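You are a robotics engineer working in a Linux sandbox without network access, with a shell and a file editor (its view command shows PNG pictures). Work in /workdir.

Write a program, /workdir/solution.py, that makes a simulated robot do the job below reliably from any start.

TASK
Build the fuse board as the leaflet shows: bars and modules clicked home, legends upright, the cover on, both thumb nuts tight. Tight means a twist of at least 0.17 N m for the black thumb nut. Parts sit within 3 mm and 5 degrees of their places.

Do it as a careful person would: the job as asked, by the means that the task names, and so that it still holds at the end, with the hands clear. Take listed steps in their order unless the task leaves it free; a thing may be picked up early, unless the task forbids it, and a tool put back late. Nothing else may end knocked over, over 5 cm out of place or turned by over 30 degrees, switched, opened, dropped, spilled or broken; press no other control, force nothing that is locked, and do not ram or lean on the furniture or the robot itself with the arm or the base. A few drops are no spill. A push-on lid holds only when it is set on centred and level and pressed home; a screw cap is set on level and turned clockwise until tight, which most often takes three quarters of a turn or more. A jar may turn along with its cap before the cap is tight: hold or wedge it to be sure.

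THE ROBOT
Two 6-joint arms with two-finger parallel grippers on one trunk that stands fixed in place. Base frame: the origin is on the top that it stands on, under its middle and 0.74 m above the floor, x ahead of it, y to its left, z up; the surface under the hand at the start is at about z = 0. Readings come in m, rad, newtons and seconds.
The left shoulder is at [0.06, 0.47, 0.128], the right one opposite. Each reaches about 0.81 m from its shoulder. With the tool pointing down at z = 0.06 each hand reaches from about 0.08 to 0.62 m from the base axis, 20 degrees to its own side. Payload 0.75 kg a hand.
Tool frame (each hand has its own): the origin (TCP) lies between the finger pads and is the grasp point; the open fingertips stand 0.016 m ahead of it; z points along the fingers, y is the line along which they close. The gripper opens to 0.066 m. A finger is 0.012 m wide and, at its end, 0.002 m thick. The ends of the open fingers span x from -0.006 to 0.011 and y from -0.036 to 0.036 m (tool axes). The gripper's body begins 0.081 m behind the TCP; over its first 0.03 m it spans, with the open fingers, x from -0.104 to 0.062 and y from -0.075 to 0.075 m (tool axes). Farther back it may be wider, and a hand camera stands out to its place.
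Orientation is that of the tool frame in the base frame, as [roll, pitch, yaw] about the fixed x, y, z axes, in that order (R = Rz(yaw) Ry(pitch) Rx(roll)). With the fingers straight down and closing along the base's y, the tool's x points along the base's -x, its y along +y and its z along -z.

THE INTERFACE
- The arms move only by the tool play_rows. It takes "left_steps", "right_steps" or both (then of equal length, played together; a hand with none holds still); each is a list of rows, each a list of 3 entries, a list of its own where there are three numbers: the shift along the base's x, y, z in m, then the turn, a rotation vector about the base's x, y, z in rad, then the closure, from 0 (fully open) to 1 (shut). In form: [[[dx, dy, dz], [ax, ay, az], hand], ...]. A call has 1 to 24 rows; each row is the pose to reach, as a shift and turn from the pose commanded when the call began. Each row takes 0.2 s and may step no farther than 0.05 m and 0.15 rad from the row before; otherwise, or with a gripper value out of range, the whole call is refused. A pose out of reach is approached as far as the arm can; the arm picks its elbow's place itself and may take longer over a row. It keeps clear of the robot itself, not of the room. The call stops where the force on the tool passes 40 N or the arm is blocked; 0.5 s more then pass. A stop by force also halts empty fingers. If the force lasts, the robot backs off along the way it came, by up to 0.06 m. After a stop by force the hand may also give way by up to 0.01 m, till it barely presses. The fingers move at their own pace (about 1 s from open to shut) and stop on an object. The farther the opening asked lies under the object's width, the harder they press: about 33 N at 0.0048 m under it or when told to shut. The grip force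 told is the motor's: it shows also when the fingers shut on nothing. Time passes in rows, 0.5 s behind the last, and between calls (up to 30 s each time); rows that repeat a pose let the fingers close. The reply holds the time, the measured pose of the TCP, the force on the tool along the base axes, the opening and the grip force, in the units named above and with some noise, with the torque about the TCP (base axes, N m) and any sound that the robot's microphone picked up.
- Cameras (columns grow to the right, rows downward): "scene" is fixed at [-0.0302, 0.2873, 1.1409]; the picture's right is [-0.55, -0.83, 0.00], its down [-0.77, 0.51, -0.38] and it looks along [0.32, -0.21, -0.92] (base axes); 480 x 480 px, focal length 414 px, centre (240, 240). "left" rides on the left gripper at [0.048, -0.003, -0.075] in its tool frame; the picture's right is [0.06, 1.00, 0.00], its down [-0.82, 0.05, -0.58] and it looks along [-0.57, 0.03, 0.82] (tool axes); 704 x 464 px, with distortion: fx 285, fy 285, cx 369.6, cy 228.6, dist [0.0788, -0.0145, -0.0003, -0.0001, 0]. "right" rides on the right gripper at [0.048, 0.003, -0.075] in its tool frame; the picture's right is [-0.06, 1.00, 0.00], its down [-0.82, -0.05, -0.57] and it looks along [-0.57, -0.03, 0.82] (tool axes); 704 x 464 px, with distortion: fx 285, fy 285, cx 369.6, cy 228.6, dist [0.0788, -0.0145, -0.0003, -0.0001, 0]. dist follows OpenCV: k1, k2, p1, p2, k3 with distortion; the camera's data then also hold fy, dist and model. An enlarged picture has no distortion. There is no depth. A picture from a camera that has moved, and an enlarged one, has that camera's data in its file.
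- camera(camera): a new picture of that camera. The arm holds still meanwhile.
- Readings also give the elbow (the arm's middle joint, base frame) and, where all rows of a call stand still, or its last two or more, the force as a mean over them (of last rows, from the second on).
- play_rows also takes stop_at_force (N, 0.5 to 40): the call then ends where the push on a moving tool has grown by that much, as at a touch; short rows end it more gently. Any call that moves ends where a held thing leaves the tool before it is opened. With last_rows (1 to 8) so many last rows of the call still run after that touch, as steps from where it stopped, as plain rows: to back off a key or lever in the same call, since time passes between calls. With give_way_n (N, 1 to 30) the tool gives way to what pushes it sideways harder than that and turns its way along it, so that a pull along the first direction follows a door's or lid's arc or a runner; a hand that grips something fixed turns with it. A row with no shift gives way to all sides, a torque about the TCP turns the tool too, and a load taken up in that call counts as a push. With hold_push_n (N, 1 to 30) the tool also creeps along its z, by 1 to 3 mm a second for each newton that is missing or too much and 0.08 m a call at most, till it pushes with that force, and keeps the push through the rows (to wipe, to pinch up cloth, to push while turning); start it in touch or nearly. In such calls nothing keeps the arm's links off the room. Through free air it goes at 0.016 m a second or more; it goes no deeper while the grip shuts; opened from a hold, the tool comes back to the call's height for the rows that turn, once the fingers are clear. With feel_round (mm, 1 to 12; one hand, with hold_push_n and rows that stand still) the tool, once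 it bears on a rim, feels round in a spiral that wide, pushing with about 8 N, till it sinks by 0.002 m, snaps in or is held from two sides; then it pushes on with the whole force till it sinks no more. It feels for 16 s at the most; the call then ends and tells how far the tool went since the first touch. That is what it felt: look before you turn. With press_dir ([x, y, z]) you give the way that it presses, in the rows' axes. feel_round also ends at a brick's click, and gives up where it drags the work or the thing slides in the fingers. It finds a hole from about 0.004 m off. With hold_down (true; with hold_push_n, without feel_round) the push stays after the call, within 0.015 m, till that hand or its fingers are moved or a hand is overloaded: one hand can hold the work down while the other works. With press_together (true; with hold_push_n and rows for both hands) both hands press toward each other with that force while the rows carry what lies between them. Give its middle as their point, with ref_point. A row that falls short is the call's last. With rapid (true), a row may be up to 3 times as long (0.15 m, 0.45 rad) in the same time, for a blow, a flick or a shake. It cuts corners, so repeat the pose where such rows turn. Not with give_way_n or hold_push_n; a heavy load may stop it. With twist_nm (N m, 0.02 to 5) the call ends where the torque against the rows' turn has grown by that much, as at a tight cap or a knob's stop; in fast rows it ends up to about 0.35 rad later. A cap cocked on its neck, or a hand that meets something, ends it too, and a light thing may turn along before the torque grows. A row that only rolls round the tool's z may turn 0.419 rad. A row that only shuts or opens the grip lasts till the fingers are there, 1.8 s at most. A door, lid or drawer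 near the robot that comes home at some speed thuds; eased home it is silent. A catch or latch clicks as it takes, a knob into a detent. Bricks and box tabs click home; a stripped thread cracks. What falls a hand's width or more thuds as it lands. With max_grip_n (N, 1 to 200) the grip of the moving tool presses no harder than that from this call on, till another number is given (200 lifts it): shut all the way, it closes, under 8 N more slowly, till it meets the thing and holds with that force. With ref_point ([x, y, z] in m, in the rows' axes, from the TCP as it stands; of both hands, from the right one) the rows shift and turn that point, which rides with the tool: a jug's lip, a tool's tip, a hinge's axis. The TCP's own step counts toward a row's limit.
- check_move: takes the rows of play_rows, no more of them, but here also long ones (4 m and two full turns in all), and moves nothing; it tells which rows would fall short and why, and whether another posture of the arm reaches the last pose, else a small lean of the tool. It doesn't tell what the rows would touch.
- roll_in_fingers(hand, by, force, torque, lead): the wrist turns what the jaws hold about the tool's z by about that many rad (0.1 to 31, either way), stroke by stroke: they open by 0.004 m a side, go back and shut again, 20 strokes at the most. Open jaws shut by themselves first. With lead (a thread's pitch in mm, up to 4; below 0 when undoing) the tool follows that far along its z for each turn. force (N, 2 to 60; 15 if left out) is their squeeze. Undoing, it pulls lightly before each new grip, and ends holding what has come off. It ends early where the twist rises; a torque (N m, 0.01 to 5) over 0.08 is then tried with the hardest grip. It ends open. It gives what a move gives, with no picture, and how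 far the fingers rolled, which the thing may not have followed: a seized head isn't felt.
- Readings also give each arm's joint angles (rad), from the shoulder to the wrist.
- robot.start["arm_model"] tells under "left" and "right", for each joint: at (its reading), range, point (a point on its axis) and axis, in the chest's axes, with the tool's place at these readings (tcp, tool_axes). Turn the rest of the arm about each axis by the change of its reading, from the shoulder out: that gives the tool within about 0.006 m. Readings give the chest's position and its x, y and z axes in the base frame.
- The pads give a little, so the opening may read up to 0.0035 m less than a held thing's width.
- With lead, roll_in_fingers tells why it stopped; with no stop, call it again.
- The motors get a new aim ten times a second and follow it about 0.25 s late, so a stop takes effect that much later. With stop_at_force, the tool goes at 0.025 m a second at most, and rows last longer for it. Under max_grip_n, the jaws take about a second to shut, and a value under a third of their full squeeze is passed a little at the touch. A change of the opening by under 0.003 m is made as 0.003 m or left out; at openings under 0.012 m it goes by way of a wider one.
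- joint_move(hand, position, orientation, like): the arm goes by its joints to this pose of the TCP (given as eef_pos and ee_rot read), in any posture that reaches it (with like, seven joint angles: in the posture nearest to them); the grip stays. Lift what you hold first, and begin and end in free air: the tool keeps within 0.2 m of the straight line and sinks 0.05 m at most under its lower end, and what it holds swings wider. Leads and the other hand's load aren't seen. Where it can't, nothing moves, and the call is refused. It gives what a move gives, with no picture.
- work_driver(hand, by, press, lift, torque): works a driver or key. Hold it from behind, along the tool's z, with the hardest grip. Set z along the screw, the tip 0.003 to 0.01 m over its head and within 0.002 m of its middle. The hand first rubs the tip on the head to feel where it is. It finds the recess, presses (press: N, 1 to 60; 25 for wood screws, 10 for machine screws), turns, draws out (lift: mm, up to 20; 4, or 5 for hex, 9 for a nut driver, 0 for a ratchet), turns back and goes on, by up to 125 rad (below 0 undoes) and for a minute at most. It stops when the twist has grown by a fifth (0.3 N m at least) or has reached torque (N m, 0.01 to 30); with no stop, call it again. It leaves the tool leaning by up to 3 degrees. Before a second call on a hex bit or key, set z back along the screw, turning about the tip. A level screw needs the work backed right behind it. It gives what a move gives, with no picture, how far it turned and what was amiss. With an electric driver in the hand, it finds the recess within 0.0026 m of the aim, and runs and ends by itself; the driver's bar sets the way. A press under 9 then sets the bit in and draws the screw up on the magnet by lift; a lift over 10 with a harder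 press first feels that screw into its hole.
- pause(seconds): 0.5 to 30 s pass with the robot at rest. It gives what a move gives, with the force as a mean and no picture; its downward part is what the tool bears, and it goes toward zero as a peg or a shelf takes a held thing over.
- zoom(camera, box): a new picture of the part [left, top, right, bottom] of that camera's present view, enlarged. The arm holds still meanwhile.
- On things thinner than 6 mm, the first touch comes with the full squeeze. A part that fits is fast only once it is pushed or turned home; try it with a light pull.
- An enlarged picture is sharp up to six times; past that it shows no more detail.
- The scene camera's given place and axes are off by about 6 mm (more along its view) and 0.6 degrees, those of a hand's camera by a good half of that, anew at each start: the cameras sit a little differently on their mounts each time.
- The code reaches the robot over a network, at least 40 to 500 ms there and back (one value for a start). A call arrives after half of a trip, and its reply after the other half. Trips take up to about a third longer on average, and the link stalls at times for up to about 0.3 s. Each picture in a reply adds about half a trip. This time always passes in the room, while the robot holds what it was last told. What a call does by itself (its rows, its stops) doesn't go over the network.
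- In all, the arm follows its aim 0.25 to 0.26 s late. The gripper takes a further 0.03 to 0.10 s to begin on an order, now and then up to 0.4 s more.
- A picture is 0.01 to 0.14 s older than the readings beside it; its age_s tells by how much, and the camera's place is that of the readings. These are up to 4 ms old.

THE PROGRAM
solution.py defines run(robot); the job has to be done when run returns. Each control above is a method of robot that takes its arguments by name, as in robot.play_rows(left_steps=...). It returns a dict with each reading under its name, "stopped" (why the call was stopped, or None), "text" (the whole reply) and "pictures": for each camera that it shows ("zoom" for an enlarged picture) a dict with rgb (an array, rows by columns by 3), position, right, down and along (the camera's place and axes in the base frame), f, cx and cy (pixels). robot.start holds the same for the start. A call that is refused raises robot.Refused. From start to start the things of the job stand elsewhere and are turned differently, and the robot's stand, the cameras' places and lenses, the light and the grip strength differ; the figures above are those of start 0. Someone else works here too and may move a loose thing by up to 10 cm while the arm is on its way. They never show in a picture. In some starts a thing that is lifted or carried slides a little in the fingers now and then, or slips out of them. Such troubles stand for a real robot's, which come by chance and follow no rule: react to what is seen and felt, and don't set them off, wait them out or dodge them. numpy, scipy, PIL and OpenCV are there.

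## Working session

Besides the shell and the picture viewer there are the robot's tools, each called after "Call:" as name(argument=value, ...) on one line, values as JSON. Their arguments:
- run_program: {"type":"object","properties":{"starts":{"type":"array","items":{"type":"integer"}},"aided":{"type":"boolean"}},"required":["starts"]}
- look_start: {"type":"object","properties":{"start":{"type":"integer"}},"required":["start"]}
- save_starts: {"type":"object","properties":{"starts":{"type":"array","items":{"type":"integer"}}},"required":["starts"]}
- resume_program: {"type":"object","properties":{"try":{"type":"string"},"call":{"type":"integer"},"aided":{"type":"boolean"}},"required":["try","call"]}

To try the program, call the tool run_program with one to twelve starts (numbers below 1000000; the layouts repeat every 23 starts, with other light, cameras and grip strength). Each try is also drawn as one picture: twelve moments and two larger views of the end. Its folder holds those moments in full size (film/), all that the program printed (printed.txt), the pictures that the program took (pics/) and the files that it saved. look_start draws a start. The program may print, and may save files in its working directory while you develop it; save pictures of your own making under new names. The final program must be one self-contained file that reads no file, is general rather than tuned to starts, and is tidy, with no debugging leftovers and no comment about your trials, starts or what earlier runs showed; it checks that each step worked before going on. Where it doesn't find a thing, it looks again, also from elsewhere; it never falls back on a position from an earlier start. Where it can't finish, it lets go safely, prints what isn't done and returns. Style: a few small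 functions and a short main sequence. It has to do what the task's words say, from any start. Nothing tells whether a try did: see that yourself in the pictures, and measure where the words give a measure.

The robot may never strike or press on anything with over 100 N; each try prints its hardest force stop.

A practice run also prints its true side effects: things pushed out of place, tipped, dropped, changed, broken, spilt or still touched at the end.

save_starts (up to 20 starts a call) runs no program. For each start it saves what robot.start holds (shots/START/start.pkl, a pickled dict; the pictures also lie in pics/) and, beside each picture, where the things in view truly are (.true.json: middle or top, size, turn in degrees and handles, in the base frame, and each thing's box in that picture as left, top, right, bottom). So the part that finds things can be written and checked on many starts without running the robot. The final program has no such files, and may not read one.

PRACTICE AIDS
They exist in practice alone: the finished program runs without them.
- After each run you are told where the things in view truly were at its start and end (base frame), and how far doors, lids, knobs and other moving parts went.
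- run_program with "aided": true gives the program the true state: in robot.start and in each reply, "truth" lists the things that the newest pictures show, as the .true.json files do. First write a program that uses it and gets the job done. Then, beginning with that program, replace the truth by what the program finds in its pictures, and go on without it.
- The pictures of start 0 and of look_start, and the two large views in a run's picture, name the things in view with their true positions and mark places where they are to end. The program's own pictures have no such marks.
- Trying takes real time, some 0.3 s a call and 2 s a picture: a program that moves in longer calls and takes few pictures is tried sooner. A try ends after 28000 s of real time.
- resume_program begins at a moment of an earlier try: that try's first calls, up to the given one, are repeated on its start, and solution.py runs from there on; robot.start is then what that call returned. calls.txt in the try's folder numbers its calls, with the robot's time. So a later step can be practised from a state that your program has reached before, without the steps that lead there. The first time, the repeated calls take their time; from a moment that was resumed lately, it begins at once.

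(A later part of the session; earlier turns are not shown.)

```bash
cd /workdir; cat src/h_look.py src/i_plan.py
```

```text
# ---------------------------------------------------------------- looking

SIGHT_LINE = rot(-Y * 13 * DEG)


def snap(arm, points=None):
    """An enlarged picture of the points, or of all the space before the fingers; its pose is in the tool frame."""
    size = np.array(arm.eye.free.shape[::-1])
    uv = np.array([[150, 0], [590, 0]]) if points is None else arm.eye.pixels(apply(inv(arm.tool() @ arm.mount), points))
    low, high = uv.min(0).clip(0, size), uv.max(0).clip(0, size)
    half = size / 2 * np.clip(max((high - low + 40) / size), .3, .75)
    middle = np.clip((low + high) / 2, half, size - half)
    view = View(arm.robot.zoom(camera=arm.side, box=np.r_[middle - half, middle + half].astype(int).tolist())["pictures"]["zoom"])
    view.T = arm.mount
    return view


def place_view(bench, arm, view):
    """Gives the view its pose on the bench, and masks the robot in it."""
    other, view.T = bench.other(arm), arm.tool() @ arm.mount
    robot = [(fingers(round(arm.opening / MM), 1.2), arm.tool()), *hand(other.tool(), other.opening),
             *limbs(other, other.q), *trunk(arm)]
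    view.hide(apply(inv(view.T) @ T, corners) for shape, T in robot for corners in shape.corners)
    return view


def calibrate(bench, arm, view):
    """Corrects the view's pose, and the arm's errors, by where the box is seen; gives the share of it that matched."""
    doubt, (box, *others) = arm.expect(), bench.things()
    others += [thing for a in bench.arms for thing in load(a, a.tool())]
    if outline(place_view(bench, arm, view), [box], others)[5].sum() < 800:
        return 0
    T = arm.tool()
    found, doubt, share = fit([view], [box], others, T, doubt)
    LOG("cal", arm.side, share, gap(found, T) / U)
    if share > .3:
        arm.learn(T @ inv(found) @ T, doubt)
        view.T = arm.tool() @ arm.mount
    return share


def look(bench, arm, points=None):
    view = snap(arm, points)
    calibrate(bench, arm, view)
    return view


def find_camera(arm, view):
    """Puts the camera where the open fingertips in its picture say that it sits on the hand."""
    T, doubt, share = fit([view], [(FINGERTIPS, np.eye(4))], [], np.eye(4), arm.mount_doubt, rounds=4)
    LOG("mount", share, T[:3, 3] / MM)
    if share > .25:
        arm.mount, arm.mount_doubt = inv(T) @ arm.mount, doubt + spread(.2, .01)


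def viewpoint(bench, arm, point, distance, slant=(0, 0), rolls=range(-180, 180, 20)):
    """Joint readings at which the camera sees the point from this far, slanted from above as near as it can be."""
    found, toward = [], (arm.shoulder[:3, 3] - point) * [1, 1, 0]
    for lean, roll in itertools.product((0, .15, .3, .5, .8), rolls):
        back = np.r_[slant, 1] + lean * toward / np.linalg.norm(toward)
        back /= np.linalg.norm(back)
        R = rot(np.cross(Z, back) / np.sinc(np.arccos(back[2]) / np.pi)) @ rot(Z * roll * DEG) @ rot(Y * np.pi) @ SIGHT_LINE.T
        q = arm.solve(pose(point + distance * back - R @ arm.mount[:3, 3], R))
        if q is not None:
            found.append((6 * lean + abs(q - arm.q).max(), q))
    for _, q in sorted(found, key=lambda f: f[0]):
        things = body(arm, q)
        if min(clearance(things, bench.things()), clearance(things[:-2], trunk(arm))) > .019:
            return q
    raise Setback(f"the {arm.side} arm finds no place to look from")


def look_from(bench, arm, *where):
    travel(bench, arm, viewpoint(bench, arm, *where))
    return snap(arm)


def align(bench, arm, point):
    """Seeks the box about this point, and calibrates the arm and its camera against it. Tells whether that held up."""
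    arm.forget()
    view, side = look_from(bench, arm, point, .38, (0, 0), (-15, 0, 15)), np.sign(arm.shoulder[1, 3])
    find_camera(arm, view)
    boxes = [part.T for part in discover([place_view(bench, arm, view)], [], [BOX_KIND, COVER_KIND]) if part.kind is BOX_KIND]
    if not boxes:
        return False
    if bench.box is None:
        bench.box = pose([*boxes[0][:2, 3], MAT_TOP], rot(Z * np.arctan2(*boxes[0][1::-1, 0])))
    arm.learn(bench.box @ inv(boxes[0]) @ arm.tool(), spread(2, .5))
    calibrate(bench, arm, view)
    for slant, roll in (((-.3, .3 * side), -90), ((.1, .3 * side), -150), ((-.4, 0), 30)):
        view = look_from(bench, arm, bench.box[:3, 3], .24, slant, side * roll + np.array([-20, 0, 20]))
        find_camera(arm, view)
        SHOW("align", view, bench, calibrate(bench, arm, view))
        if calibrate(bench, arm, view) < .38:
            return False
    return True


def find_box(bench):
    """Calibrates both arms against the box, and centres the bench's frame on the robot."""
    for arm in bench.arms:
        park(bench, bench.other(arm))
        for x, y in ((.32, .03), (.3, -.06), (.3, .12), (.25, 0), (.38, 0)):
            if arm is bench.arms[0]:
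                bench.box = None
            if align(bench, arm, np.array([x, y, 0])):
                break
        else:
            raise Setback("the box is not found")
        if arm is bench.arms[0]:
            arm.error[16], height = 0, arm.error[16]
            bench.box = inv(arm.frames(arm.q, arm.error)[0]) @ bench.box
            arm.error[14:18] = 0, 0, height, 0


def search(bench, views):
    """Adds the missing parts that these views show."""
    missing = [kind for kind in KINDS for _ in range(len(kind.seats) - sum(part.kind is kind for part in bench.parts))]
    bench.parts += discover(views, bench.things(), missing)
    SHOW("search", views, bench)


def survey(bench, slant=(0, 0)):
    """Looks over the whole bench for the missing parts."""
    views = []
    for arm in bench.arms[::-1]:
        park(bench, bench.other(arm))
        for x, y in ((.47, .1), (.32, .12), (.17, .14), (.17, .33), (.32, .38), (.47, .38)):
            views.append(look_from(bench, arm, np.array([x, y * np.sign(arm.shoulder[1, 3]), .02]), .36, slant, (-15, 0, 15)))
            calibrate(bench, arm, views[-1])
    search(bench, views)


def nearest_arm(bench, point):
    arm = bench.arms[int(point[1] < 0)]
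    park(bench, bench.other(arm))
    return arm


def search_about(bench, point):
    """Looks from three sides for the missing parts near a point."""
    arm, views = nearest_arm(bench, point), []
    for slant in ((-.3, 0), (.1, .3), (.1, -.3)):
        views.append(look_from(bench, arm, point, .3, slant))
        calibrate(bench, arm, views[-1])
    search(bench, views)


def locate(bench, kind, seat):
    """The loose part of this kind that lies best; one that is missing is sought where it was last, then all over."""
    searches = [lambda: search_about(bench, bench.lost_at)] * (bench.lost_at is not None)
    searches += [lambda slant=slant: survey(bench, slant) for slant in ((-.15, .15), (.1, -.2))]
    if bench.lost_at is not None:
        searches.pop(0)()
        bench.lost_at = None
    while not any(part.kind is kind and not part.seated for part in bench.parts):
        if not searches:
            raise Setback(f"no {kind.name} is to be seen")
        searches.pop(0)()
    return min((part for part in bench.parts if part.kind is kind and not part.seated),
               key=lambda part: part.misses - part.T[2, 2] + apart(part.T, seat)[0])


def lose(bench, part, why):
    bench.parts.remove(part)
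    bench.lost_at = apply(part.T, part.kind.shape.middle) * [1, 1, 0] + .02 * Z
    raise Setback(f"the {part.kind.name} {why}")


def levelled(shape, T):
    """The pose, made level if it nearly is."""
    up = np.round(T[2, :3])
    tilt = np.cross(T[:3, :3] @ up, Z)
    if np.linalg.norm(up) > 1 or np.linalg.norm(tilt) > 4 * DEG:
        return T
    return moved(T @ pose(shape.middle), np.r_[0, 0, 0, tilt]) @ pose(-shape.middle)


def see_part(bench, arm, part):
    """Measures a part that the hand is about to take."""
    shape, others = part.kind.shape, bench.things([part])
    around = apply(part.T, shape.middle) + block(-1, 1, -1, 1, 0, 0) * (shape.radius + .01)
    view = look(bench, arm, around)
    sights = [Sight(view, others)]
    T, share = confirm(sights, part.kind, part.T, others)
    right = likeness(sights, part.kind, T[None], 2000)[1][0]
    SHOW("part", view, [(shape, T)], others, part.kind.name, share, right, gap(part.T, T) / U)
    if share < .22 or right < .4:
        lose(bench, part, "is not where it was")
    part.T = T


def see_load(bench, arm):
    """Measures where the hand is, and how its part lies in it."""
    part, shape = arm.held, arm.held.kind.shape
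    T = arm.tool() @ inv(arm.grip)
    view = look(bench, arm)
    T = arm.tool() @ inv(arm.grip)
    for size in (1, 4):
        cov = spread([1.5 * size, .4, 1.5 * size], [1, 2.5 * size, 1], arm.tool())
        part.T, share = fit_part([view], shape, T, bench.things(), cov)
        SHOW("load", view, [(shape, part.T), (BOX, bench.box)], bench.things()[1:], part.kind.name, share, gap(inv(arm.grip), inv(arm.tool()) @ part.T) / U)
        if share > .33:
            arm.grip = inv(part.T) @ arm.tool()
            return
    raise Setback(f"the {part.kind.name} is not seen in the hand")


# ---------------------------------------------------------------- planning

PAD = np.array([4, 0, 10]) * MM
Grasp = namedtuple("Grasp", "G width cost")
Pick = namedtuple("Pick", "arm grasp opening")
Move = namedtuple("Move", "pick goal seats handover", defaults=[None])


@lru_cache(None)
def grasps(kind):
    """The ways to hold a kind: the tool's pose in the part's frame, the width between the pads, and how poor it is."""
    found, pad = [], PAD * [kind is not NUT_KIND, 1, 1]
    for rank, (axis, width, points) in enumerate(kind.pinches):
        for point, angle, y in itertools.product(np.array(points) * MM, range(0, 360, 10), (axis, -axis)):
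            z = rot(axis * angle * DEG) @ (X if axis[2] else Z)
            R = np.array([np.cross(y, z), y, z]).T
            G = pose(point - R @ pad, R)
            if clearance(hand(G, (width + 4) * MM), [(kind.shape, np.eye(4))], MM) > .5 * MM:
                found.append(Grasp(G, width * MM, 15 * np.linalg.norm(point - np.array(points[0]) * MM)))
    return found


def lean(T):
    """The angle by which the tool points away from straight down."""
    return np.arccos(np.clip(-T[2, 2], -1, 1))


def strain(arm, T):
    """How near to its limits the arm is at this tool pose."""
    q = arm.solve(T, .08)
    return np.inf if q is None else .3 * (((2 * q - LOWEST - HIGHEST) / (HIGHEST - LOWEST)) ** 4).sum()


def passable(arm, poses, opening, things, margin):
    """Whether the arm can take these tool poses with its fingers this far from the things."""
    for T in poses:
        q = arm.solve(T, .08)
        if (q is None or clearance(hand(T, opening)[:1], things, margin) < margin
                or clearance([(PALM, T), *limbs(arm, q)], things, MM) < 0 or clearance([(PALM, T)], trunk(arm)) < .012):
            return False
    return True


def hovers(T, opening):
    """The high and the low pose from which the hand looks before it grasps at T."""
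    low = T @ pose(-.028 * Z)
    up = Z - .6 * T[:3, 2] * [1, 1, 0]
    return shifted(low, up * max(.02, CRUISE - lowest(hand(low, opening)))), low


def pick_opening(bench, arm, part, grasp, T):
    """How wide the hand opens to take the part at pose T by this grasp, or None if it cannot."""
    box, mat, table, *things = bench.things([part])
    tool = shifted(T, -Z * clearance([(part.kind.shape, T)], [mat, table], 0)) @ grasp.G
    if not passable(arm, [tool], grasp.width + .01, [mat, table], .7 * MM):
        return None
    for more, margin in ((.018, .003), (.012, .002), (.007, .001)):
        opening = min(.066, max(.015, grasp.width + more))
        high, low = hovers(tool, opening)
        way = [tool, tool @ pose(-.012 * Z), low, moved(low, gap(low, high) / 3), high, shifted(tool, .015 * Z), shifted(tool, .04 * Z)]
        if passable(arm, way, opening, [box, *things], margin):
            return opening


def picks(bench, part, T, extra):
    """The ways to take the part from pose T, best first; extra(arm, grasp) is what each costs later on."""
    options = [(arm, grasp) for grasp in grasps(part.kind) if lean(T @ grasp.G) < 50 * DEG for arm in bench.arms]
    costs = [grasp.cost + lean(T @ grasp.G) + strain(arm, T @ grasp.G) for arm, grasp in options]
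    costs = [cost if cost == np.inf else cost + extra(*option) for cost, option in zip(costs, options)]
    for k in np.argsort(costs)[:np.isfinite(costs).sum()]:
        opening = pick_opening(bench, options[k][0], part, options[k][1], T)
        if opening:
            yield Pick(*options[k], opening)


def over(bench, kind, target, height):
    """The part's pose at this height on its way to the target."""
    return shifted(target, bench.box[:3, :3] @ kind.way_in * height)


def release_opening(grasp):
    return max(.014, grasp.width + .005)


def targets(arm, kind, grasp, seat):
    """The part's right poses at the seat that the grasp may serve, each with its cost, best first."""
    if lean(grasp.G) > (1 if kind is NUT_KIND else 31) * DEG:
        return []
    poses = [seat @ pose(R=rot(Z * 2 * np.pi * k / kind.folds)) for k in range(kind.folds)]
    costs = [1.5 * lean(grasp.G) + strain(arm, T @ grasp.G) for T in poses]
    return [(costs[k], poses[k]) for k in np.argsort(costs) if costs[k] < np.inf]


def insertion(bench, arm, part, grasp, seat):
    """The pose at the seat to which the arm can bring the part by this grasp, or None."""
    things = bench.things([part])
    for _, target in targets(arm, part.kind, grasp, seat):
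        way = [over(bench, part.kind, target, height) @ grasp.G for height in (0, .01, .03, CRUISE - target[2, 3])]
        if all(passable(arm, way, opening, things, MM) for opening in (grasp.width - .003, release_opening(grasp))):
            return target


def directly(bench, part, T, seat):
    """The move that takes the part from pose T straight to its seat, or None."""
    def later(arm, grasp):
        return min((cost for cost, _ in targets(arm, part.kind, grasp, seat)), default=np.inf)

    for pick in picks(bench, part, T, later):
        target = insertion(bench, pick.arm, part, pick.grasp, seat)
        if target is not None:
            return Move(pick, target, True)


def meeting(bench, part, give, take):
    """A pose in the air at which the part can pass from one hand to the other, or None."""
    a, b = give.grasp.G[:3, 2], take.grasp.G[:3, 2]
    across, down = (v / np.linalg.norm(v) for v in (a - b, a + b))
    way = -Y * np.sign(give.arm.shoulder[1, 3])
    R = np.array([way, -Z, np.cross(way, -Z)]).T @ np.array([across, down, np.cross(across, down)])
    middle = (give.grasp.G[:3, 3] + take.grasp.G[:3, 3]) / 2
    poses = [pose([x, y, .15], rot(Z * yaw) @ rot(Y * tip) @ R) @ pose(-middle)
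             for x, y, yaw, tip in itertools.product((.25, .31), (-.03, .03), (0, -.4, .4), (0, -.3, .3))]
    for T in sorted(poses, key=lambda T: sum(strain(pick.arm, T @ pick.grasp.G) for pick in (give, take))):
        if all(passable(pick.arm, [T @ pick.grasp.G @ pose(-back * Z) for back in (0, .07)], pick.opening,
                        bench.things([part]), .015) for pick in (give, take)):
            return T


def by_hands(bench, part, T, seat):
    """The move that takes the part from pose T and passes it to the hand that seats it, or None."""
    pairs = []
    for give in itertools.islice(picks(bench, part, T, lambda arm, grasp: -grasp.cost), 40):
        arm = bench.other(give.arm)
        for grasp in grasps(part.kind):
            ends = abs(give.grasp.G[:3, 2] @ grasp.G[:3, 2]) < .6 and targets(arm, part.kind, grasp, seat)
            take = Pick(arm, grasp, min(.066, grasp.width + .016))
            room = ends and clearance(hand(give.grasp.G, give.opening), hand(grasp.G, take.opening), .014)
            if ends and room > .006:
                pairs.append((grasp.cost + ends[0][0] + lean(T @ give.grasp.G) / 2 - 60 * room, give, take))
    for _, give, take in sorted(pairs, key=lambda pair: pair[0]):
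        target = insertion(bench, take.arm, part, take.grasp, seat)
        place = None if target is None else meeting(bench, part, give, take)
        if place is not None:
            return Move(give, target, True, (take, place))


def free_spots(bench, part, near, most=8):
    """Level points of the bench with room for the part: the roomiest, and those near this point, first."""
    heights = height_map(bench.things([part]) + trunk(bench.arms[0]))
    room = sum(cv2.distanceTransform(np.uint8(abs(heights - level) < 2 * MM), cv2.DIST_L2, 5) for level in (0, MAT_TOP))
    spots, room = np.c_[np.mgrid[0:.7:CELL, -.7:.7:CELL].reshape(2, -1).T, heights.ravel()], room.ravel() * CELL
    merit = room.clip(0, max(.05, part.kind.shape.radius)) - .08 * np.linalg.norm(spots - near, axis=1)
    merit[(room < min(part.kind.shape.radius, .025)) | (abs(spots[:, :2] - [.31, .03]) > [.19, .45]).any(1)] = -np.inf
    for _ in range(most):
        if merit.max() > -np.inf:
            yield spots[merit.argmax()]
            merit[np.linalg.norm(spots - spots[merit.argmax()], axis=1) < .06] = -np.inf


def resting_places(bench, arm, part, grasp, rests, spots):
    """Poses on the bench, in one of these rests, at which the arm can leave the part that it holds by this grasp."""
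    shape, things, options = part.kind.shape, bench.things([part]), []
    rests = [R for R in rests if lean(pose(R=R) @ grasp.G) < 62 * DEG]
    for R, spot in itertools.product(rests, spots):
        foot = pose(-R @ shape.middle * [1, 1, 0] - (shape.frame @ R[2]).min() * Z, R)
        poses = [pose(spot, rot(Z * yaw * DEG)) @ foot for yaw in range(0, 360, 30)]
        options += enumerate(sorted(poses, key=lambda T: strain(arm, T @ grasp.G)))
    for _, T in sorted(options, key=lambda option: option[0]):
        tool = T @ grasp.G
        way = [tool, shifted(tool, .03 * Z), shifted(tool, CRUISE * Z), tool @ pose(-.03 * Z)]
        if (passable(arm, way, min(.066, grasp.width + .012), things, .002) and clearance([(shape, T)], things[1:3]) > -MM
                and clearance([(shape, T)], things[:1] + things[3:]) > .008):
            yield T


def by_the_bench(bench, part, T, rests, spots, onward):
    """The move that takes the part from pose T and leaves it in one of these rests, where onward finds a next move."""
    def later(arm, grasp):
        least = min(lean(pose(R=R) @ grasp.G) for R in rests)
        return 1.2 * least if least < 62 * DEG else np.inf

    moves = (Move(pick, place, False) for pick in itertools.islice(picks(bench, part, T, later), 5)
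             for place in itertools.islice(resting_places(bench, pick.arm, part, pick.grasp, rests, spots), 20))
    return next((move for move in itertools.islice(moves, 30) if onward(move.goal)), None)


def next_move(bench, part, seat):
    """The first move on the shortest way from where the part lies to its seat, or None."""
    spots = list(free_spots(bench, part, (part.T[:3, 3] + seat[:3, 3]) / 2))

    def straight(T):
        return directly(bench, part, T, seat)

    def soon(T):
        return straight(T) or by_the_bench(bench, part, T, UPRIGHT, spots, straight) or by_hands(bench, part, T, seat)

    return soon(part.T) or by_the_bench(bench, part, part.T, part.kind.rests[::-1], spots, soon)


def pushes(bench, part, way):
    """Arms and tool poses from which the shut fingertips can shove the part by this shift."""
    shape, things = part.kind.shape, bench.things([part])
    start = apply(part.T, shape.middle) * [1, 1, 0] + Z * (lowest([(shape, part.T)]) + .004)
    poses = [pose(start, rot(tilt) @ rot(Z * yaw * DEG) @ rot(Y * np.pi)) @ pose([-.004, 0, -.015]) for yaw in range(0, 360, 30)
             for tilt in [0 * Z] + [rot(Z * a * DEG) @ X * size for a in range(0, 360, 45) for size in (.3, .6)]]
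    options = sorted(((lean(T) + strain(arm, T), arm, T) for arm in bench.arms for T in poses), key=lambda option: option[0])
    for cost, arm, T in options:
        behind = (shifted(T, -normalised(way) * back) for back in np.arange(.008, shape.radius + .03, .003) if cost < np.inf)
        T = next((T for T in behind if clearance(hand(T, 0), [(shape, part.T)], .002) >= .002), None)
        if T is not None and passable(arm, [T, shifted(T, way / 2), shifted(T, way), *hovers(T, 0)], 0, things, MM):
            yield arm, T


def next_shove(bench, part):
    """The arm, its pose and the shift by which a part that cannot be taken is shoved to where it can, or None."""
    shape, things, options = part.kind.shape, bench.things([part]), []
    for heading, length in itertools.product(range(0, 360, 20), (.02, .04)):
        way = rot(Z * heading * DEG) @ X * length
        halfway, after = ([(shape, shifted(part.T, way * share + .003 * Z))] for share in (.5, 1))
        if clearance(halfway + after, things, 0) >= 0:
            room = clearance(after, things[:1] + things[3:], .04) - .2 * np.linalg.norm(after[0][1][:2, 3] - [.3, .03])
            options.append((room + any(picks(bench, part, shifted(part.T, way), lambda arm, grasp: 0)), way))
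    for _, way in sorted(options, key=lambda option: -option[0]):
        for arm, T in pushes(bench, part, way):
            return arm, T, way
```

```bash
cd /workdir; cat src/j_work.py x_dev.py x_main1.py dev5.py lg.sh sheet.py t33.py t34.py; ls runs | tail -20
```

```text
# ---------------------------------------------------------------- handling

def reach(bench, arm, T):
    goal = arm.solve(T)
    if goal is None:
        raise Setback(f"the {arm.side} arm does not reach there")
    travel(bench, arm, goal)


def close_on(pick, part):
    arm, grasp = pick.arm, pick.grasp
    arm.move(arm.line(part.T @ grasp.G, .007), settle=1)
    LOG("at grasp", gap(part.T @ grasp.G, arm.tool()) / U)
    arm.open_to(0)
    LOG("width", arm.opening / MM, grasp.width / MM)
    if not -.005 < arm.opening - grasp.width < .003:
        let_go(arm, pick.opening)
        raise Setback(f"the fingers missed the {part.kind.name}")
    arm.held, arm.grip = part, grasp.G


def let_go(arm, opening, back=.03):
    """Opens the hand where it is and draws it back along the fingers."""
    arm.relax()
    if arm.held:
        arm.held.T, arm.held = arm.tool() @ inv(arm.grip), None
    arm.open_to(opening)
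    arm.move(arm.line(arm.tool() @ pose(-back * Z)))


def pick_up(bench, pick, part):
    arm, planned = pick.arm, part.T
    LOG("pick", part.kind.name, arm.side, lean(part.T @ pick.grasp.G) / DEG, pick.grasp.G[:3, 3] / MM, pick.grasp.G[:3, 2], pick.opening)
    park(bench, bench.other(arm))
    reach(bench, arm, hovers(part.T @ pick.grasp.G, pick.opening)[0])
    see_part(bench, arm, part)
    part.T = levelled(part.kind.shape, part.T)
    opening = apart(planned, part.T)[1] < 20 * DEG and pick_opening(bench, arm, part, pick.grasp, part.T)
    if not opening:
        raise Setback(f"the {part.kind.name} lies otherwise than it seemed")
    arm.open_to(opening)
    arm.move(arm.line(hovers(part.T @ pick.grasp.G, opening)[1]))
    see_part(bench, arm, part)
    part.T = levelled(part.kind.shape, part.T)
    close_on(pick, part)
    arm.move(arm.line(shifted(arm.tool(), .025 * Z), .006))


def set_down(bench, arm, T):
    """Leaves the held part on the mat at pose T."""
    opening = arm.opening + .014
    LOG("set down", T[:3, 3] / MM, lean(T @ arm.grip) / DEG)
    reach(bench, arm, shifted(T, .03 * Z) @ arm.grip)
    see_load(bench, arm)
    arm.move(arm.line(shifted(T, .005 * Z) @ arm.grip), settle=1)
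    arm.follow(arm.line(shifted(T, -.003 * Z) @ arm.grip, .002))
    LOG("down", gap(T @ arm.grip, arm.tool()) / U)
    let_go(arm, opening)


def hand_over(bench, give, take, T):
    """Passes the held part to the other hand at pose T."""
    part = give.arm.held
    LOG("hand over", T[:3, 3] / MM, give.grasp.G[:3, 3] / MM, give.grasp.G[:3, 2], take.grasp.G[:3, 3] / MM, take.grasp.G[:3, 2])
    reach(bench, give.arm, T @ give.arm.grip)
    see_load(bench, give.arm)
    reach(bench, take.arm, part.T @ take.grasp.G @ pose(-.07 * Z))
    take.arm.open_to(take.opening)
    for back in (.03, 0):
        see_part(bench, take.arm, part)
        if back:
            take.arm.move(take.arm.line(part.T @ take.grasp.G @ pose(-back * Z)))
    close_on(take, part)
    let_go(give.arm, give.opening, .07)
    park(bench, give.arm)


def fetch(bench, kind, seat):
    """Gets a part into a hand that can seat it, turning it on the mat or between the hands if need be.

    Gives the arm and the pose that the part is to take.
    """
    part = locate(bench, kind, seat)
    way = directly(bench, part, part.T, seat)
    if not way:
        turn = by_the_mat(bench, part, seat)
        if turn:
            pick_up(bench, turn[0], part)
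            set_down(bench, turn[0].arm, turn[1])
            part.T = turn[1]
            way = directly(bench, part, part.T, seat)
    if way:
        pick_up(bench, way[0], part)
        return way[0].arm, way[1]
    way = by_hands(bench, part, seat)
    if not way:
        part.misses += 1
        lose(bench, part, "cannot be taken as it lies")
    pick_up(bench, way[0], part)
    hand_over(bench, *way[:3])
    return way[1].arm, way[3]


def bring(bench, arm, target):
    """Steers the held part to just over its seat."""
    part = arm.held
    kind, corners = part.kind, block(*np.c_[part.kind.shape.low, part.kind.shape.high].ravel()[:4], 0, 0)
    reach(bench, arm, over(bench, kind, target, CRUISE - target[2, 3]) @ arm.grip)
    see_load(bench, arm)
    for k, height in enumerate(kind.entry + np.array([.016, .006, .003, .003, .003, .003])):
        goal = over(bench, kind, target, height)
        arm.run_up(goal @ arm.grip, -bench.box[:3, :3] @ kind.way_in)
        see_load(bench, arm)
        off = abs(apply(part.T, corners) - apply(goal, corners))[:, :2].max()
        LOG("servo", height / MM, gap(goal, part.T) / U, off / MM)
        if k > 0 and off < .5 * MM:
            break


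def insert(bench, arm, target):
    part = arm.held
    kind, opening = part.kind, max(.014, arm.opening + .007)
    bring(bench, arm, target)
    for height in (max(kind.entry - .005, .001), 0):
        heard = arm.follow(arm.line(over(bench, kind, target, height) @ arm.grip, .002))[0]
        LOG("in", height / MM, gap(target @ arm.grip, arm.tool()) / U, arm.force, heard)
        see_load(bench, arm)
        LOG("seen", gap(target, part.T) / U)
    for newtons in (12, 20, 28):
        heard = arm.push(target @ arm.grip, newtons)
        LOG("pushed", newtons, gap(target @ arm.grip, arm.tool()) / U, heard)
        see_load(bench, arm)
        LOG("seen", gap(target, part.T) / U)
        if heard:
            break
    let_go(arm, opening)
    part.T, part.seated = target, True
    see_part(bench, arm, part)
    LOG("left", gap(target, part.T) / U)
    part.T = target


def recover(bench):
    """Frees both hands after a setback."""
    for arm in bench.arms:
        arm.relax()
        if arm.held:
            part = arm.held
            if arm.opening < .002:
                arm.held = None
                arm.open_to(.03)
                bench.parts.remove(part)
                bench.lost_at = arm.tool()[:3, 3] * [1, 1, 0] + .02 * Z
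                continue
            grasp = Grasp(arm.grip, arm.opening, 0)
            arm.move(arm.line(shifted(arm.tool(), .03 * Z)))
            for T in resting_places(bench, arm, part, grasp, part.kind.rests + ON_X + ON_Y + UPSIDE_DOWN, list(free_spots(bench, part))):
                set_down(bench, arm, T)
                break


def fit_in(bench, kind, seat):
    for _ in range(4):
        try:
            insert(bench, *fetch(bench, kind, bench.box @ seat))
            return True
        except Setback as setback:
            LOG("SETBACK", setback)
            recover(bench)
    return False


import os, time, pickle, traceback
U = np.repeat([MM, DEG], 3)
DEV = dict(n=0, t0=time.time(), t=0, calls=0, log=open("log.txt", "w", buffering=1))
def _f(a):
    if isinstance(a, np.ndarray): return "[" + " ".join(_f(x) for x in a.ravel()) + "]"
    if isinstance(a, (float, np.floating)): return ("%.2f" if abs(a) < 1 else "%.1f") % a
    return str(a)
def LOG(*a): DEV["log"].write("%5.0f c%d %s\n" % (DEV["t"], DEV["calls"], " ".join(_f(x) for x in a)))
def FOUND(name, T, share, gain, right):
    if name.startswith("=>"): LOG(name, T[:3, 3] / MM, T[2, :3], share, gain * 1e6, right)
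def CALL(arm, control, arguments):
    r = arm.reply; DEV["t"] = r["t"]; DEV["calls"] += 1
    rest = " | ".join(l for l in r["text"].split("\n") if not l.startswith(("left_", "right_", "chest", "t:", "left joints", "right joints", "heard")) and l.strip())
    if r["stopped"] or r.get("heard") or rest: LOG("REPLY", control, r["stopped"], r.get("heard", ""), rest[:260])
def _draw(v, things, others):
    a = np.ascontiguousarray(np.clip(255 * (v.rgb / 255.) ** .7, 0, 255).astype(np.uint8))
    P, uv, n, L, *_ = outline(v, things, others, 9999); t = np.c_[n[:, 1], -n[:, 0]] * np.minimum(L, 30)[:, None] * .2
    for p, q in zip(uv - t, uv + t): cv2.line(a, tuple(np.int32(p * 16)), tuple(np.int32(q * 16)), (255, 0, 255), 1, cv2.LINE_AA, 4)
    return a
def SHOW(tag, views, things, *rest):
    others = []
    if isinstance(things, Bench): th = things.things(); things, others = th[:1] + th[4:], th[1:4]
    else: others, rest = rest[0], rest[1:]
    for v in views if isinstance(views, list) else [views]:
        DEV["n"] += 1; a = _draw(v, things, others)
        cv2.putText(a, "%d %s" % (DEV["n"], tag), (5, 20), 0, .6, (255, 255, 0), 2)
        cv2.imwrite("s%03d.jpg" % DEV["n"], a[..., ::-1])
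        names = {id(s): k for k, s in SHAPES.items()}
        pickle.dump(dict(tag=tag, png=cv2.imencode(".png", v.rgb)[1], f=v.f, centre=v.centre, T=v.T, free=np.packbits(v.free), shape=v.free.shape,
                         things=[(names.get(id(s)), T) for s, T in things], others=[(names.get(id(s)), T) for s, T in others]), open("s%03d.pkl" % DEV["n"], "wb"))
    LOG("#%d" % DEV["n"], tag, *rest)
SHAPES = dict(box=BOX, mat=MAT, table=TABLE, leaflet=LEAFLET, **{k.name: k.shape for k in KINDS})
MOVES = []
_play, _learn = Arm.play, Arm.learn
def play(self, aims, **options):
    d = dict(side=self.side, q0=self.q.copy(), aim0=self.aim.copy(), aims=np.array(aims), held=self.held and self.held.kind.name, way=self.way.copy(), t0=self.reply["t"])
    out = _play(self, aims, **options)
    d.update(q=self.q.copy(), t=self.reply["t"], force=self.force.copy(), c=DEV["calls"], bias=self.bias.copy()); MOVES.append(d)
    return out
def learn(self, T, doubt):
    MOVES.append(dict(side=self.side, seen=inv(DEV["bench"].box) @ T, doubt=doubt, q=self.q.copy(), aim=self.aim.copy(), way=self.way.copy(), c=DEV["calls"], held=self.held and self.held.kind.name))
    _learn(self, T, doubt)
Arm.play, Arm.learn = play, learn
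def run(robot):
    bench = DEV['bench'] = Bench(robot)
    try:
        find_box(bench)
        LOG("box", bench.box[:3, 3] / MM, turn_of(bench.box) / DEG)
        survey(bench)
        pickle.dump(dict(box=bench.box, parts=[(p.kind.name, p.T) for p in bench.parts], arms=[(a.error, a.mount, a.q) for a in bench.arms]), open("state.pkl", "wb"))
        for kind, seats in TODO(robot):
            for k in seats:
                LOG("=====", kind.name, k, round(time.time() - DEV["t0"]))
                print(kind.name, fit_in(bench, kind, kind.seats[k]), end="; ")
    except Exception:
        LOG(traceback.format_exc()); print(traceback.format_exc()[-400:])
    pickle.dump(MOVES, open('moves.pkl', 'wb'))
    print(round(time.time() - DEV["t0"]))
def TODO(robot):
    return []
from tools import *
import time,sys,os
for f in sorted(glob.glob('/workdir/src/[a-y]_*.py')): exec(compile(open(f).read(),f,'exec'))
np.set_printoptions(linewidth=200,suppress=True,precision=2)
U=np.repeat([MM,DEG],3); KN={k.name:k for k in KINDS}
SHAPES = dict(box=BOX, mat=MAT, table=TABLE, leaflet=LEAFLET, **{k.name: k.shape for k in KINDS})
def LOG(*a): pass
FOUND=SHOW=CALL=LOG
class Fake:
    class Refused(Exception): pass
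    def __init__(s): s.start=start(0)
def rundir(run,st): return sorted(glob.glob(f'/workdir/runs/{"%03d"%run if run else "*"}_start{st}'))[-1]
def bench_of(parts,box=None):
    b=Bench(Fake()); b.box=pose([.305,.045,.009],rot(-Z*np.pi/2)) if box is None else box
    b.parts=[Part(KN[n],levelled(KN[n].shape,T)) for n,T in parts]
    for a in b.arms: a.q=a.solve(pose([.28, .92 * a.shoulder[1, 3], .3], rot(Y * np.pi)))
    return b
def shot(run,st,n):
    d=pickle.load(open(rundir(run,st)+'/s%03d.pkl'%n,'rb'))
    v=View(dict(rgb=cv2.imdecode(d['png'],1),f=d['f'],cx=d['centre'][0]+.5,cy=d['centre'][1]+.5,position=d['T'][:3,3],right=d['T'][:3,0],down=d['T'][:3,1],along=d['T'][:3,2]))
    v.free=np.unpackbits(d['free'])[:np.prod(d['shape'])].reshape(d['shape'])
    return v,[(SHAPES[n],T) for n,T in d['things'] if n],[(SHAPES[n],T) for n,T in d['others'] if n]
def draw(v,things,others=[],scale=1,g=.7,crop=None,col=(255,0,255),a=None):
    if a is None: a=cv2.resize(gam(v.rgb,g),None,fx=scale,fy=scale,interpolation=cv2.INTER_CUBIC)
    if things:
        P,uv,n,L,c,*_=outline(v,things,others,9999); t=np.c_[n[:,1],-n[:,0]]*np.minimum(L,30)[:,None]*.25
        for p,q in zip(uv-t,uv+t): cv2.line(a,tuple(np.int32(((p+.5)*scale-.5)*16)),tuple(np.int32(((q+.5)*scale-.5)*16)),col,1,cv2.LINE_AA,4)
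    if crop is not None: a=a[max(0,int(crop[1]*scale)):int(crop[3]*scale),max(0,int(crop[0]*scale)):int(crop[2]*scale)]
    return np.ascontiguousarray(a)
def closeup(v,shape,T,others=[],size=300,over=True,g=.6,pad=1.15):
    c=v.project(apply(T,shape.middle)); r=pad*shape.radius*v.f/np.linalg.norm(v.T[:3,3]-apply(T,shape.middle)); s=size/2/r
    A=np.array([[s,0,size/2-s*c[0]],[0,s,size/2-s*c[1]]]); a=cv2.warpAffine(gam(v.rgb,g),A,(size,size),flags=cv2.INTER_CUBIC)
    if over:
        P,uv,n,L,*_=outline(v,[(shape,T)],others,9999); t=np.c_[n[:,1],-n[:,0]]*np.minimum(L,30)[:,None]*.2
        for p,q in zip(uv-t,uv+t): cv2.line(a,tuple(np.int32((p*s+A[:,2])*16)),tuple(np.int32((q*s+A[:,2])*16)),(255,0,255),1,cv2.LINE_AA,4)
    return a
def plot(x,y,w=260,h=200,yr=None,title=''):
    a=np.full((h,w,3),255,np.uint8); x=np.array(x,float); y=np.array(y,float).reshape(len(x),-1)
    y0,y1=yr or (y.min()-1e-6,y.max()+1e-6); fx=lambda x:(x-x.min())/(np.ptp(x)+1e-9)*(w-10)+5; fy=lambda y:h-5-(y-y0)/(y1-y0)*(h-10)
    for g in np.arange(np.ceil(y0/5)*5,y1,5): cv2.line(a,(0,int(fy(g))),(w,int(fy(g))),(120,120,120) if g==0 else (220,220,220),1)
    for k,c in zip(range(y.shape[1]),[(0,0,200),(200,0,0),(0,150,0),(200,120,0)]):
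        P=np.c_[fx(x),fy(y[:,k])]; cv2.polylines(a,[np.int32(P*16)],False,c,1,cv2.LINE_AA,4)
    cv2.putText(a,title,(3,12),0,.4,(0,0,0),1); cv2.rectangle(a,(0,0),(w-1,h-1),(0,0,0)); return a
def layout(st):
    fs=sorted(glob.glob(f'/workdir/runs/*_start{st}/state.pkl'))
    if fs and int(fs[-1].split('/')[-2][:3])>=12:
        d=pickle.load(open(fs[-1],'rb')); b=bench_of(d['parts'],d['box'])
        for a,(e,m,q) in zip(b.arms,d['arms']): a.error,a.mount=e,m
        return b
    return bench_of(pickle.load(open(f'/workdir/v/found{st}.pkl','rb')))
def topview(things,s=500,xr=(.08,.6),yr=(-.48,.6)):
    xy=np.mgrid[xr[1]:xr[0]:-1/s,yr[1]:yr[0]:-1/s].transpose(1,2,0); eye=np.array([.35,0,60])
    rays=np.c_[xy.reshape(-1,2),np.zeros(xy[...,0].size)]-eye; rays/=np.linalg.norm(rays,axis=1,keepdims=True)
    far,paint,_=cast(eye,rays,things); rgb=np.exp(TINTS@np.linalg.inv(TO_TINT))[paint]*215
    h=(eye[2]+far*rays[:,2]).clip(0,1).reshape(xy.shape[:2]); e=np.hypot(*np.gradient(h))>.0008
    a=rgb.reshape(*xy.shape[:2],3).clip(0,255); a[e]*=.6
    return a.astype(np.uint8)
def full_layout(st):
    b=layout(st); b.parts=[p for p in b.parts if not (p.kind.name=='grey blank' and p.T[1,3]>0)]
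    B=b.box
    for n,T in (('green earth bar',pose([.48,-.021,.009],rot(-Z*np.pi/2))),('blue neutral bar',pose([.48,.105,.009],rot(-Z*np.pi/2)))):
        if not any(p.kind.name==n for p in b.parts): b.parts.append(Part(KN[n],T))
    for p in b.parts:
        p.T=shifted(p.T,-Z*clearance([(p.kind.shape,p.T)],b.things()[1:3]))
    return b
#!/bin/bash
# lg.sh RUN START [from-regex] [exclude-regex]
d=$(ls -d /workdir/runs/$(printf %03d $1)_start$2); sed -n "/${3:-=====}/,\$p" $d/log.txt | grep -v " cal \|REPLY.*eef_pos\|REPLY.*joints allow${4:+\\|$4}" | cut -c1-${W:-170}
from tools import *
import sys
# sheet.py RUN cols scale ST:n,n-m ...
run,cols,scale=int(sys.argv[1]),int(sys.argv[2]),float(sys.argv[3]); out=[]
for a in sys.argv[4:]:
    st,ks=a.split(':'); d=sorted(glob.glob(f'/workdir/runs/{"%03d"%run if run else "*"}_start{st}'))[-1]
    for k in ks.split(','):
        k=list(map(int,k.split('-')))
        for n in range(k[0],k[-1]+1): out.append(im(d+'/s%03d.jpg'%n))
grid(out,cols,'/workdir/v/a.png',scale)
from dev5 import *
def desc(p,T): return '%s %.0f/%.0f w%.0f o%.0f %s'%(p.arm.side[0],lean(T@p.grasp.G)/DEG,lean(p.grasp.G)/DEG,p.grasp.width/MM,p.opening/MM,','.join('%.0f'%x for x in apply(p.grasp.G,PAD)/MM))
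for st in sys.argv[1:]:
    b=full_layout(int(st)); out=[]; t0=time.time()
    for kind in KINDS:
        for seat in kind.seats:
            seat=b.box@seat; t=time.time()
            if not any(p.kind is kind and not p.seated for p in b.parts): continue
            part=locate(b,kind,seat); s='%s@%.0f,%.0f%s:'%(kind.name[:7],*part.T[:2,3]/MM,'' if part.T[2,2]>.9 else 'L'); n=0
            for k in range(6):
                m=next_move(b,part,seat)
                if not m:
                    w=next_shove(b,part); n+=5
                    if not w: s+=' NONE!!!'; break
                    s+=' SHOVE %s %.0f %s'%(w[0].side[0],lean(w[1])/DEG,(w[2][:2]/MM).round()); part.T=shifted(part.T,w[2]); continue
                s+=' ['+desc(m.pick,part.T)
                if m.handover: s+=' => '+desc(m.handover[0],m.goal); n+=1
                if not m.seats: s+=' to %.0f,%.0f%s'%(*m.goal[:2,3]/MM,'' if m.goal[2,2]>.9 else 'L'); n+=1
                s+=']'; part.T=m.goal
                if m.seats: break
            if n>int(os.environ.get('N',0)) or time.time()-t>10: out.append(s+' %.0fs'%(time.time()-t))
            part.T,part.seated=seat,True
    print(st,'%.0fs'%(time.time()-t0),'\n   '.join(['']+out),flush=True)
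from dev5 import *
import dev5, collections
NM={id(s):n for n,s in SHAPES.items()}
WHY=collections.Counter()
def passable2(arm, poses, opening, things, margin):
    for k,T in enumerate(poses):
        q = arm.solve(T, .08)
        if q is None: WHY[arm.side[0],k,'ik',tuple(np.flatnonzero(((qq:=joints_for(inv(arm.shoulder)@T))[0]<LOWEST+.08)|(qq[0]>HIGHEST-.08)).tolist()),bool(qq[1]>.58)]+=1; return False
        for th in things:
            if clearance(hand(T, opening)[:1], [th], margin) < margin: WHY[arm.side[0],k,'fing',NM[id(th[0])],margin]+=1; return False
            if clearance([(PALM, T), *limbs(arm, q)], [th], MM) < 0: WHY[arm.side[0],k,'palm',NM[id(th[0])]]+=1; return False
        if clearance([(PALM, T)], trunk(arm)) < .012: WHY[arm.side[0],k,'trunk']+=1; return False
    WHY['ok']+=1
    return True
dev5.passable=passable2
for a in sys.argv[1:]:
    st,name,*idx=a.split(':')
    b=full_layout(int(st))
    kind=[k for k in KINDS if k.name.startswith(name)][0]; seat=b.box@kind.seats[0]
    b.parts=[p for p in b.parts if KINDS.index(p.kind)>=KINDS.index(kind)]
    for k in KINDS[:KINDS.index(kind)]: b.parts+=[Part(k,b.box@S) for S in k.seats]
    part=[p for p in b.parts if p.kind is kind]; part=max(part,key=lambda p:p.T[0,3]) if not idx else min(part,key=lambda p:abs(p.T[1,3]*1000-float(idx[0])))
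    WHY.clear(); P=list(picks(b,part,part.T,lambda a,g:0)); print(a,(part.T[:3,3]/MM).round(),'picks',len(P),[(k,v) for k,v in WHY.most_common(7) if k[-1] not in (.003,.002)])
    print('   ',sorted(set((p.arm.side[0],round(p.grasp.width/MM),round(lean(p.grasp.G)/DEG)) for p in P)))
011_start9
012_start17
012_start3
012_start6
013_start10
013_start7
013_start8
014_start7
014_start8
015_start11
015_start12
015_start14
015_start15
015_start16
015_start18
015_start19
015_start21
015_start22
016_start7
016_start8
```

View /workdir/start0/pics/000_scene.png

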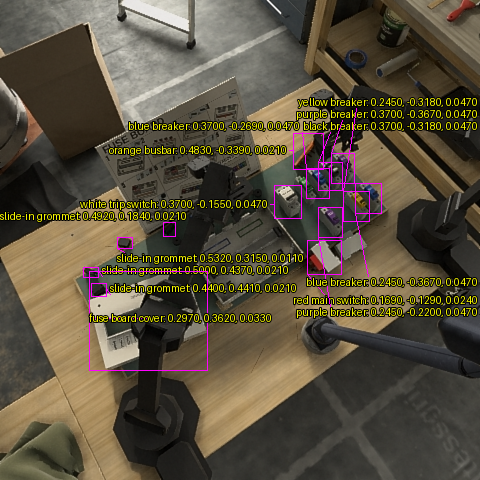

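```bash
cd /workdir; cat tools.py; cat t38.py; ls runs/014_start7 | head -30; W=200 ./lg.sh 14 7 | head -80
```

```text
import pickle, json, numpy as np, cv2
from PIL import Image
def start(n): return pickle.load(open(f'/workdir/shots/{n}/start.pkl','rb'))
def grid(ims, cols, path, scale=1):
    h=max(i.shape[0] for i in ims); w=max(i.shape[1] for i in ims)
    rows=(len(ims)+cols-1)//cols
    G=np.zeros((rows*h,cols*w,3),np.uint8)
    for k,i in enumerate(ims):
        if i.ndim==2: i=np.dstack([i]*3)
        G[k//cols*h:k//cols*h+i.shape[0],k%cols*w:k%cols*w+i.shape[1]]=i
    if scale!=1: G=cv2.resize(G,None,fx=scale,fy=scale,interpolation=cv2.INTER_AREA if scale<1 else cv2.INTER_CUBIC)
    Image.fromarray(G).save(path)
import glob
def im(p): return np.array(Image.open(p).convert('RGB'))
def rd(n): return sorted(glob.glob(f'/workdir/runs/{n:03d}_*'))[0]
def pics(n): return sorted(glob.glob(rd(n)+'/pics/*.png'))
from scipy.spatial.transform import Rotation as Rot
def load(n):
    """list of (name, pic dict with rgb, state) of the pictures a run took"""
    L=pickle.load(open(rd(n)+'/log.pkl','rb'))
    P=[p for p in pics(n) if not p.split('/')[-1].startswith('000')]
    out=[];i=0
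    for l in L:
        for c,d in l['pics'].items():
            p=P[i]; i+=1; assert c in p,(c,p)
            d=dict(d); d['rgb']=im(p); d['id']=int(p.split('/')[-1][:3]); d['cam']=l['args'].get('camera'); d['kind']=c; d['state']=l['state']; d['n']=l['n']; out.append(d)
    return out
def gam(a,g=.6): return np.clip(255*(a/255.)**g,0,255).astype(np.uint8)
def lab(a,t):
    a=np.ascontiguousarray(a); cv2.putText(a,str(t),(5,25),0,.8,(255,255,0),2); return a
from dev5 import *
out=[]
for st in range(23):
    try: b=layout(st)
    except Exception as e: print(st,e); continue
    miss=[k.name for k in KINDS for _ in range(len(k.seats)-sum(p.kind is k for p in b.parts))]
    if miss: print(st,miss)
    out.append(lab(topview(b.things(),450),st))
grid(out,4,'v/a.png')
calls.txt
film
film.png
fric.pkl
log.txt
pics
printed.txt
solution.py
```

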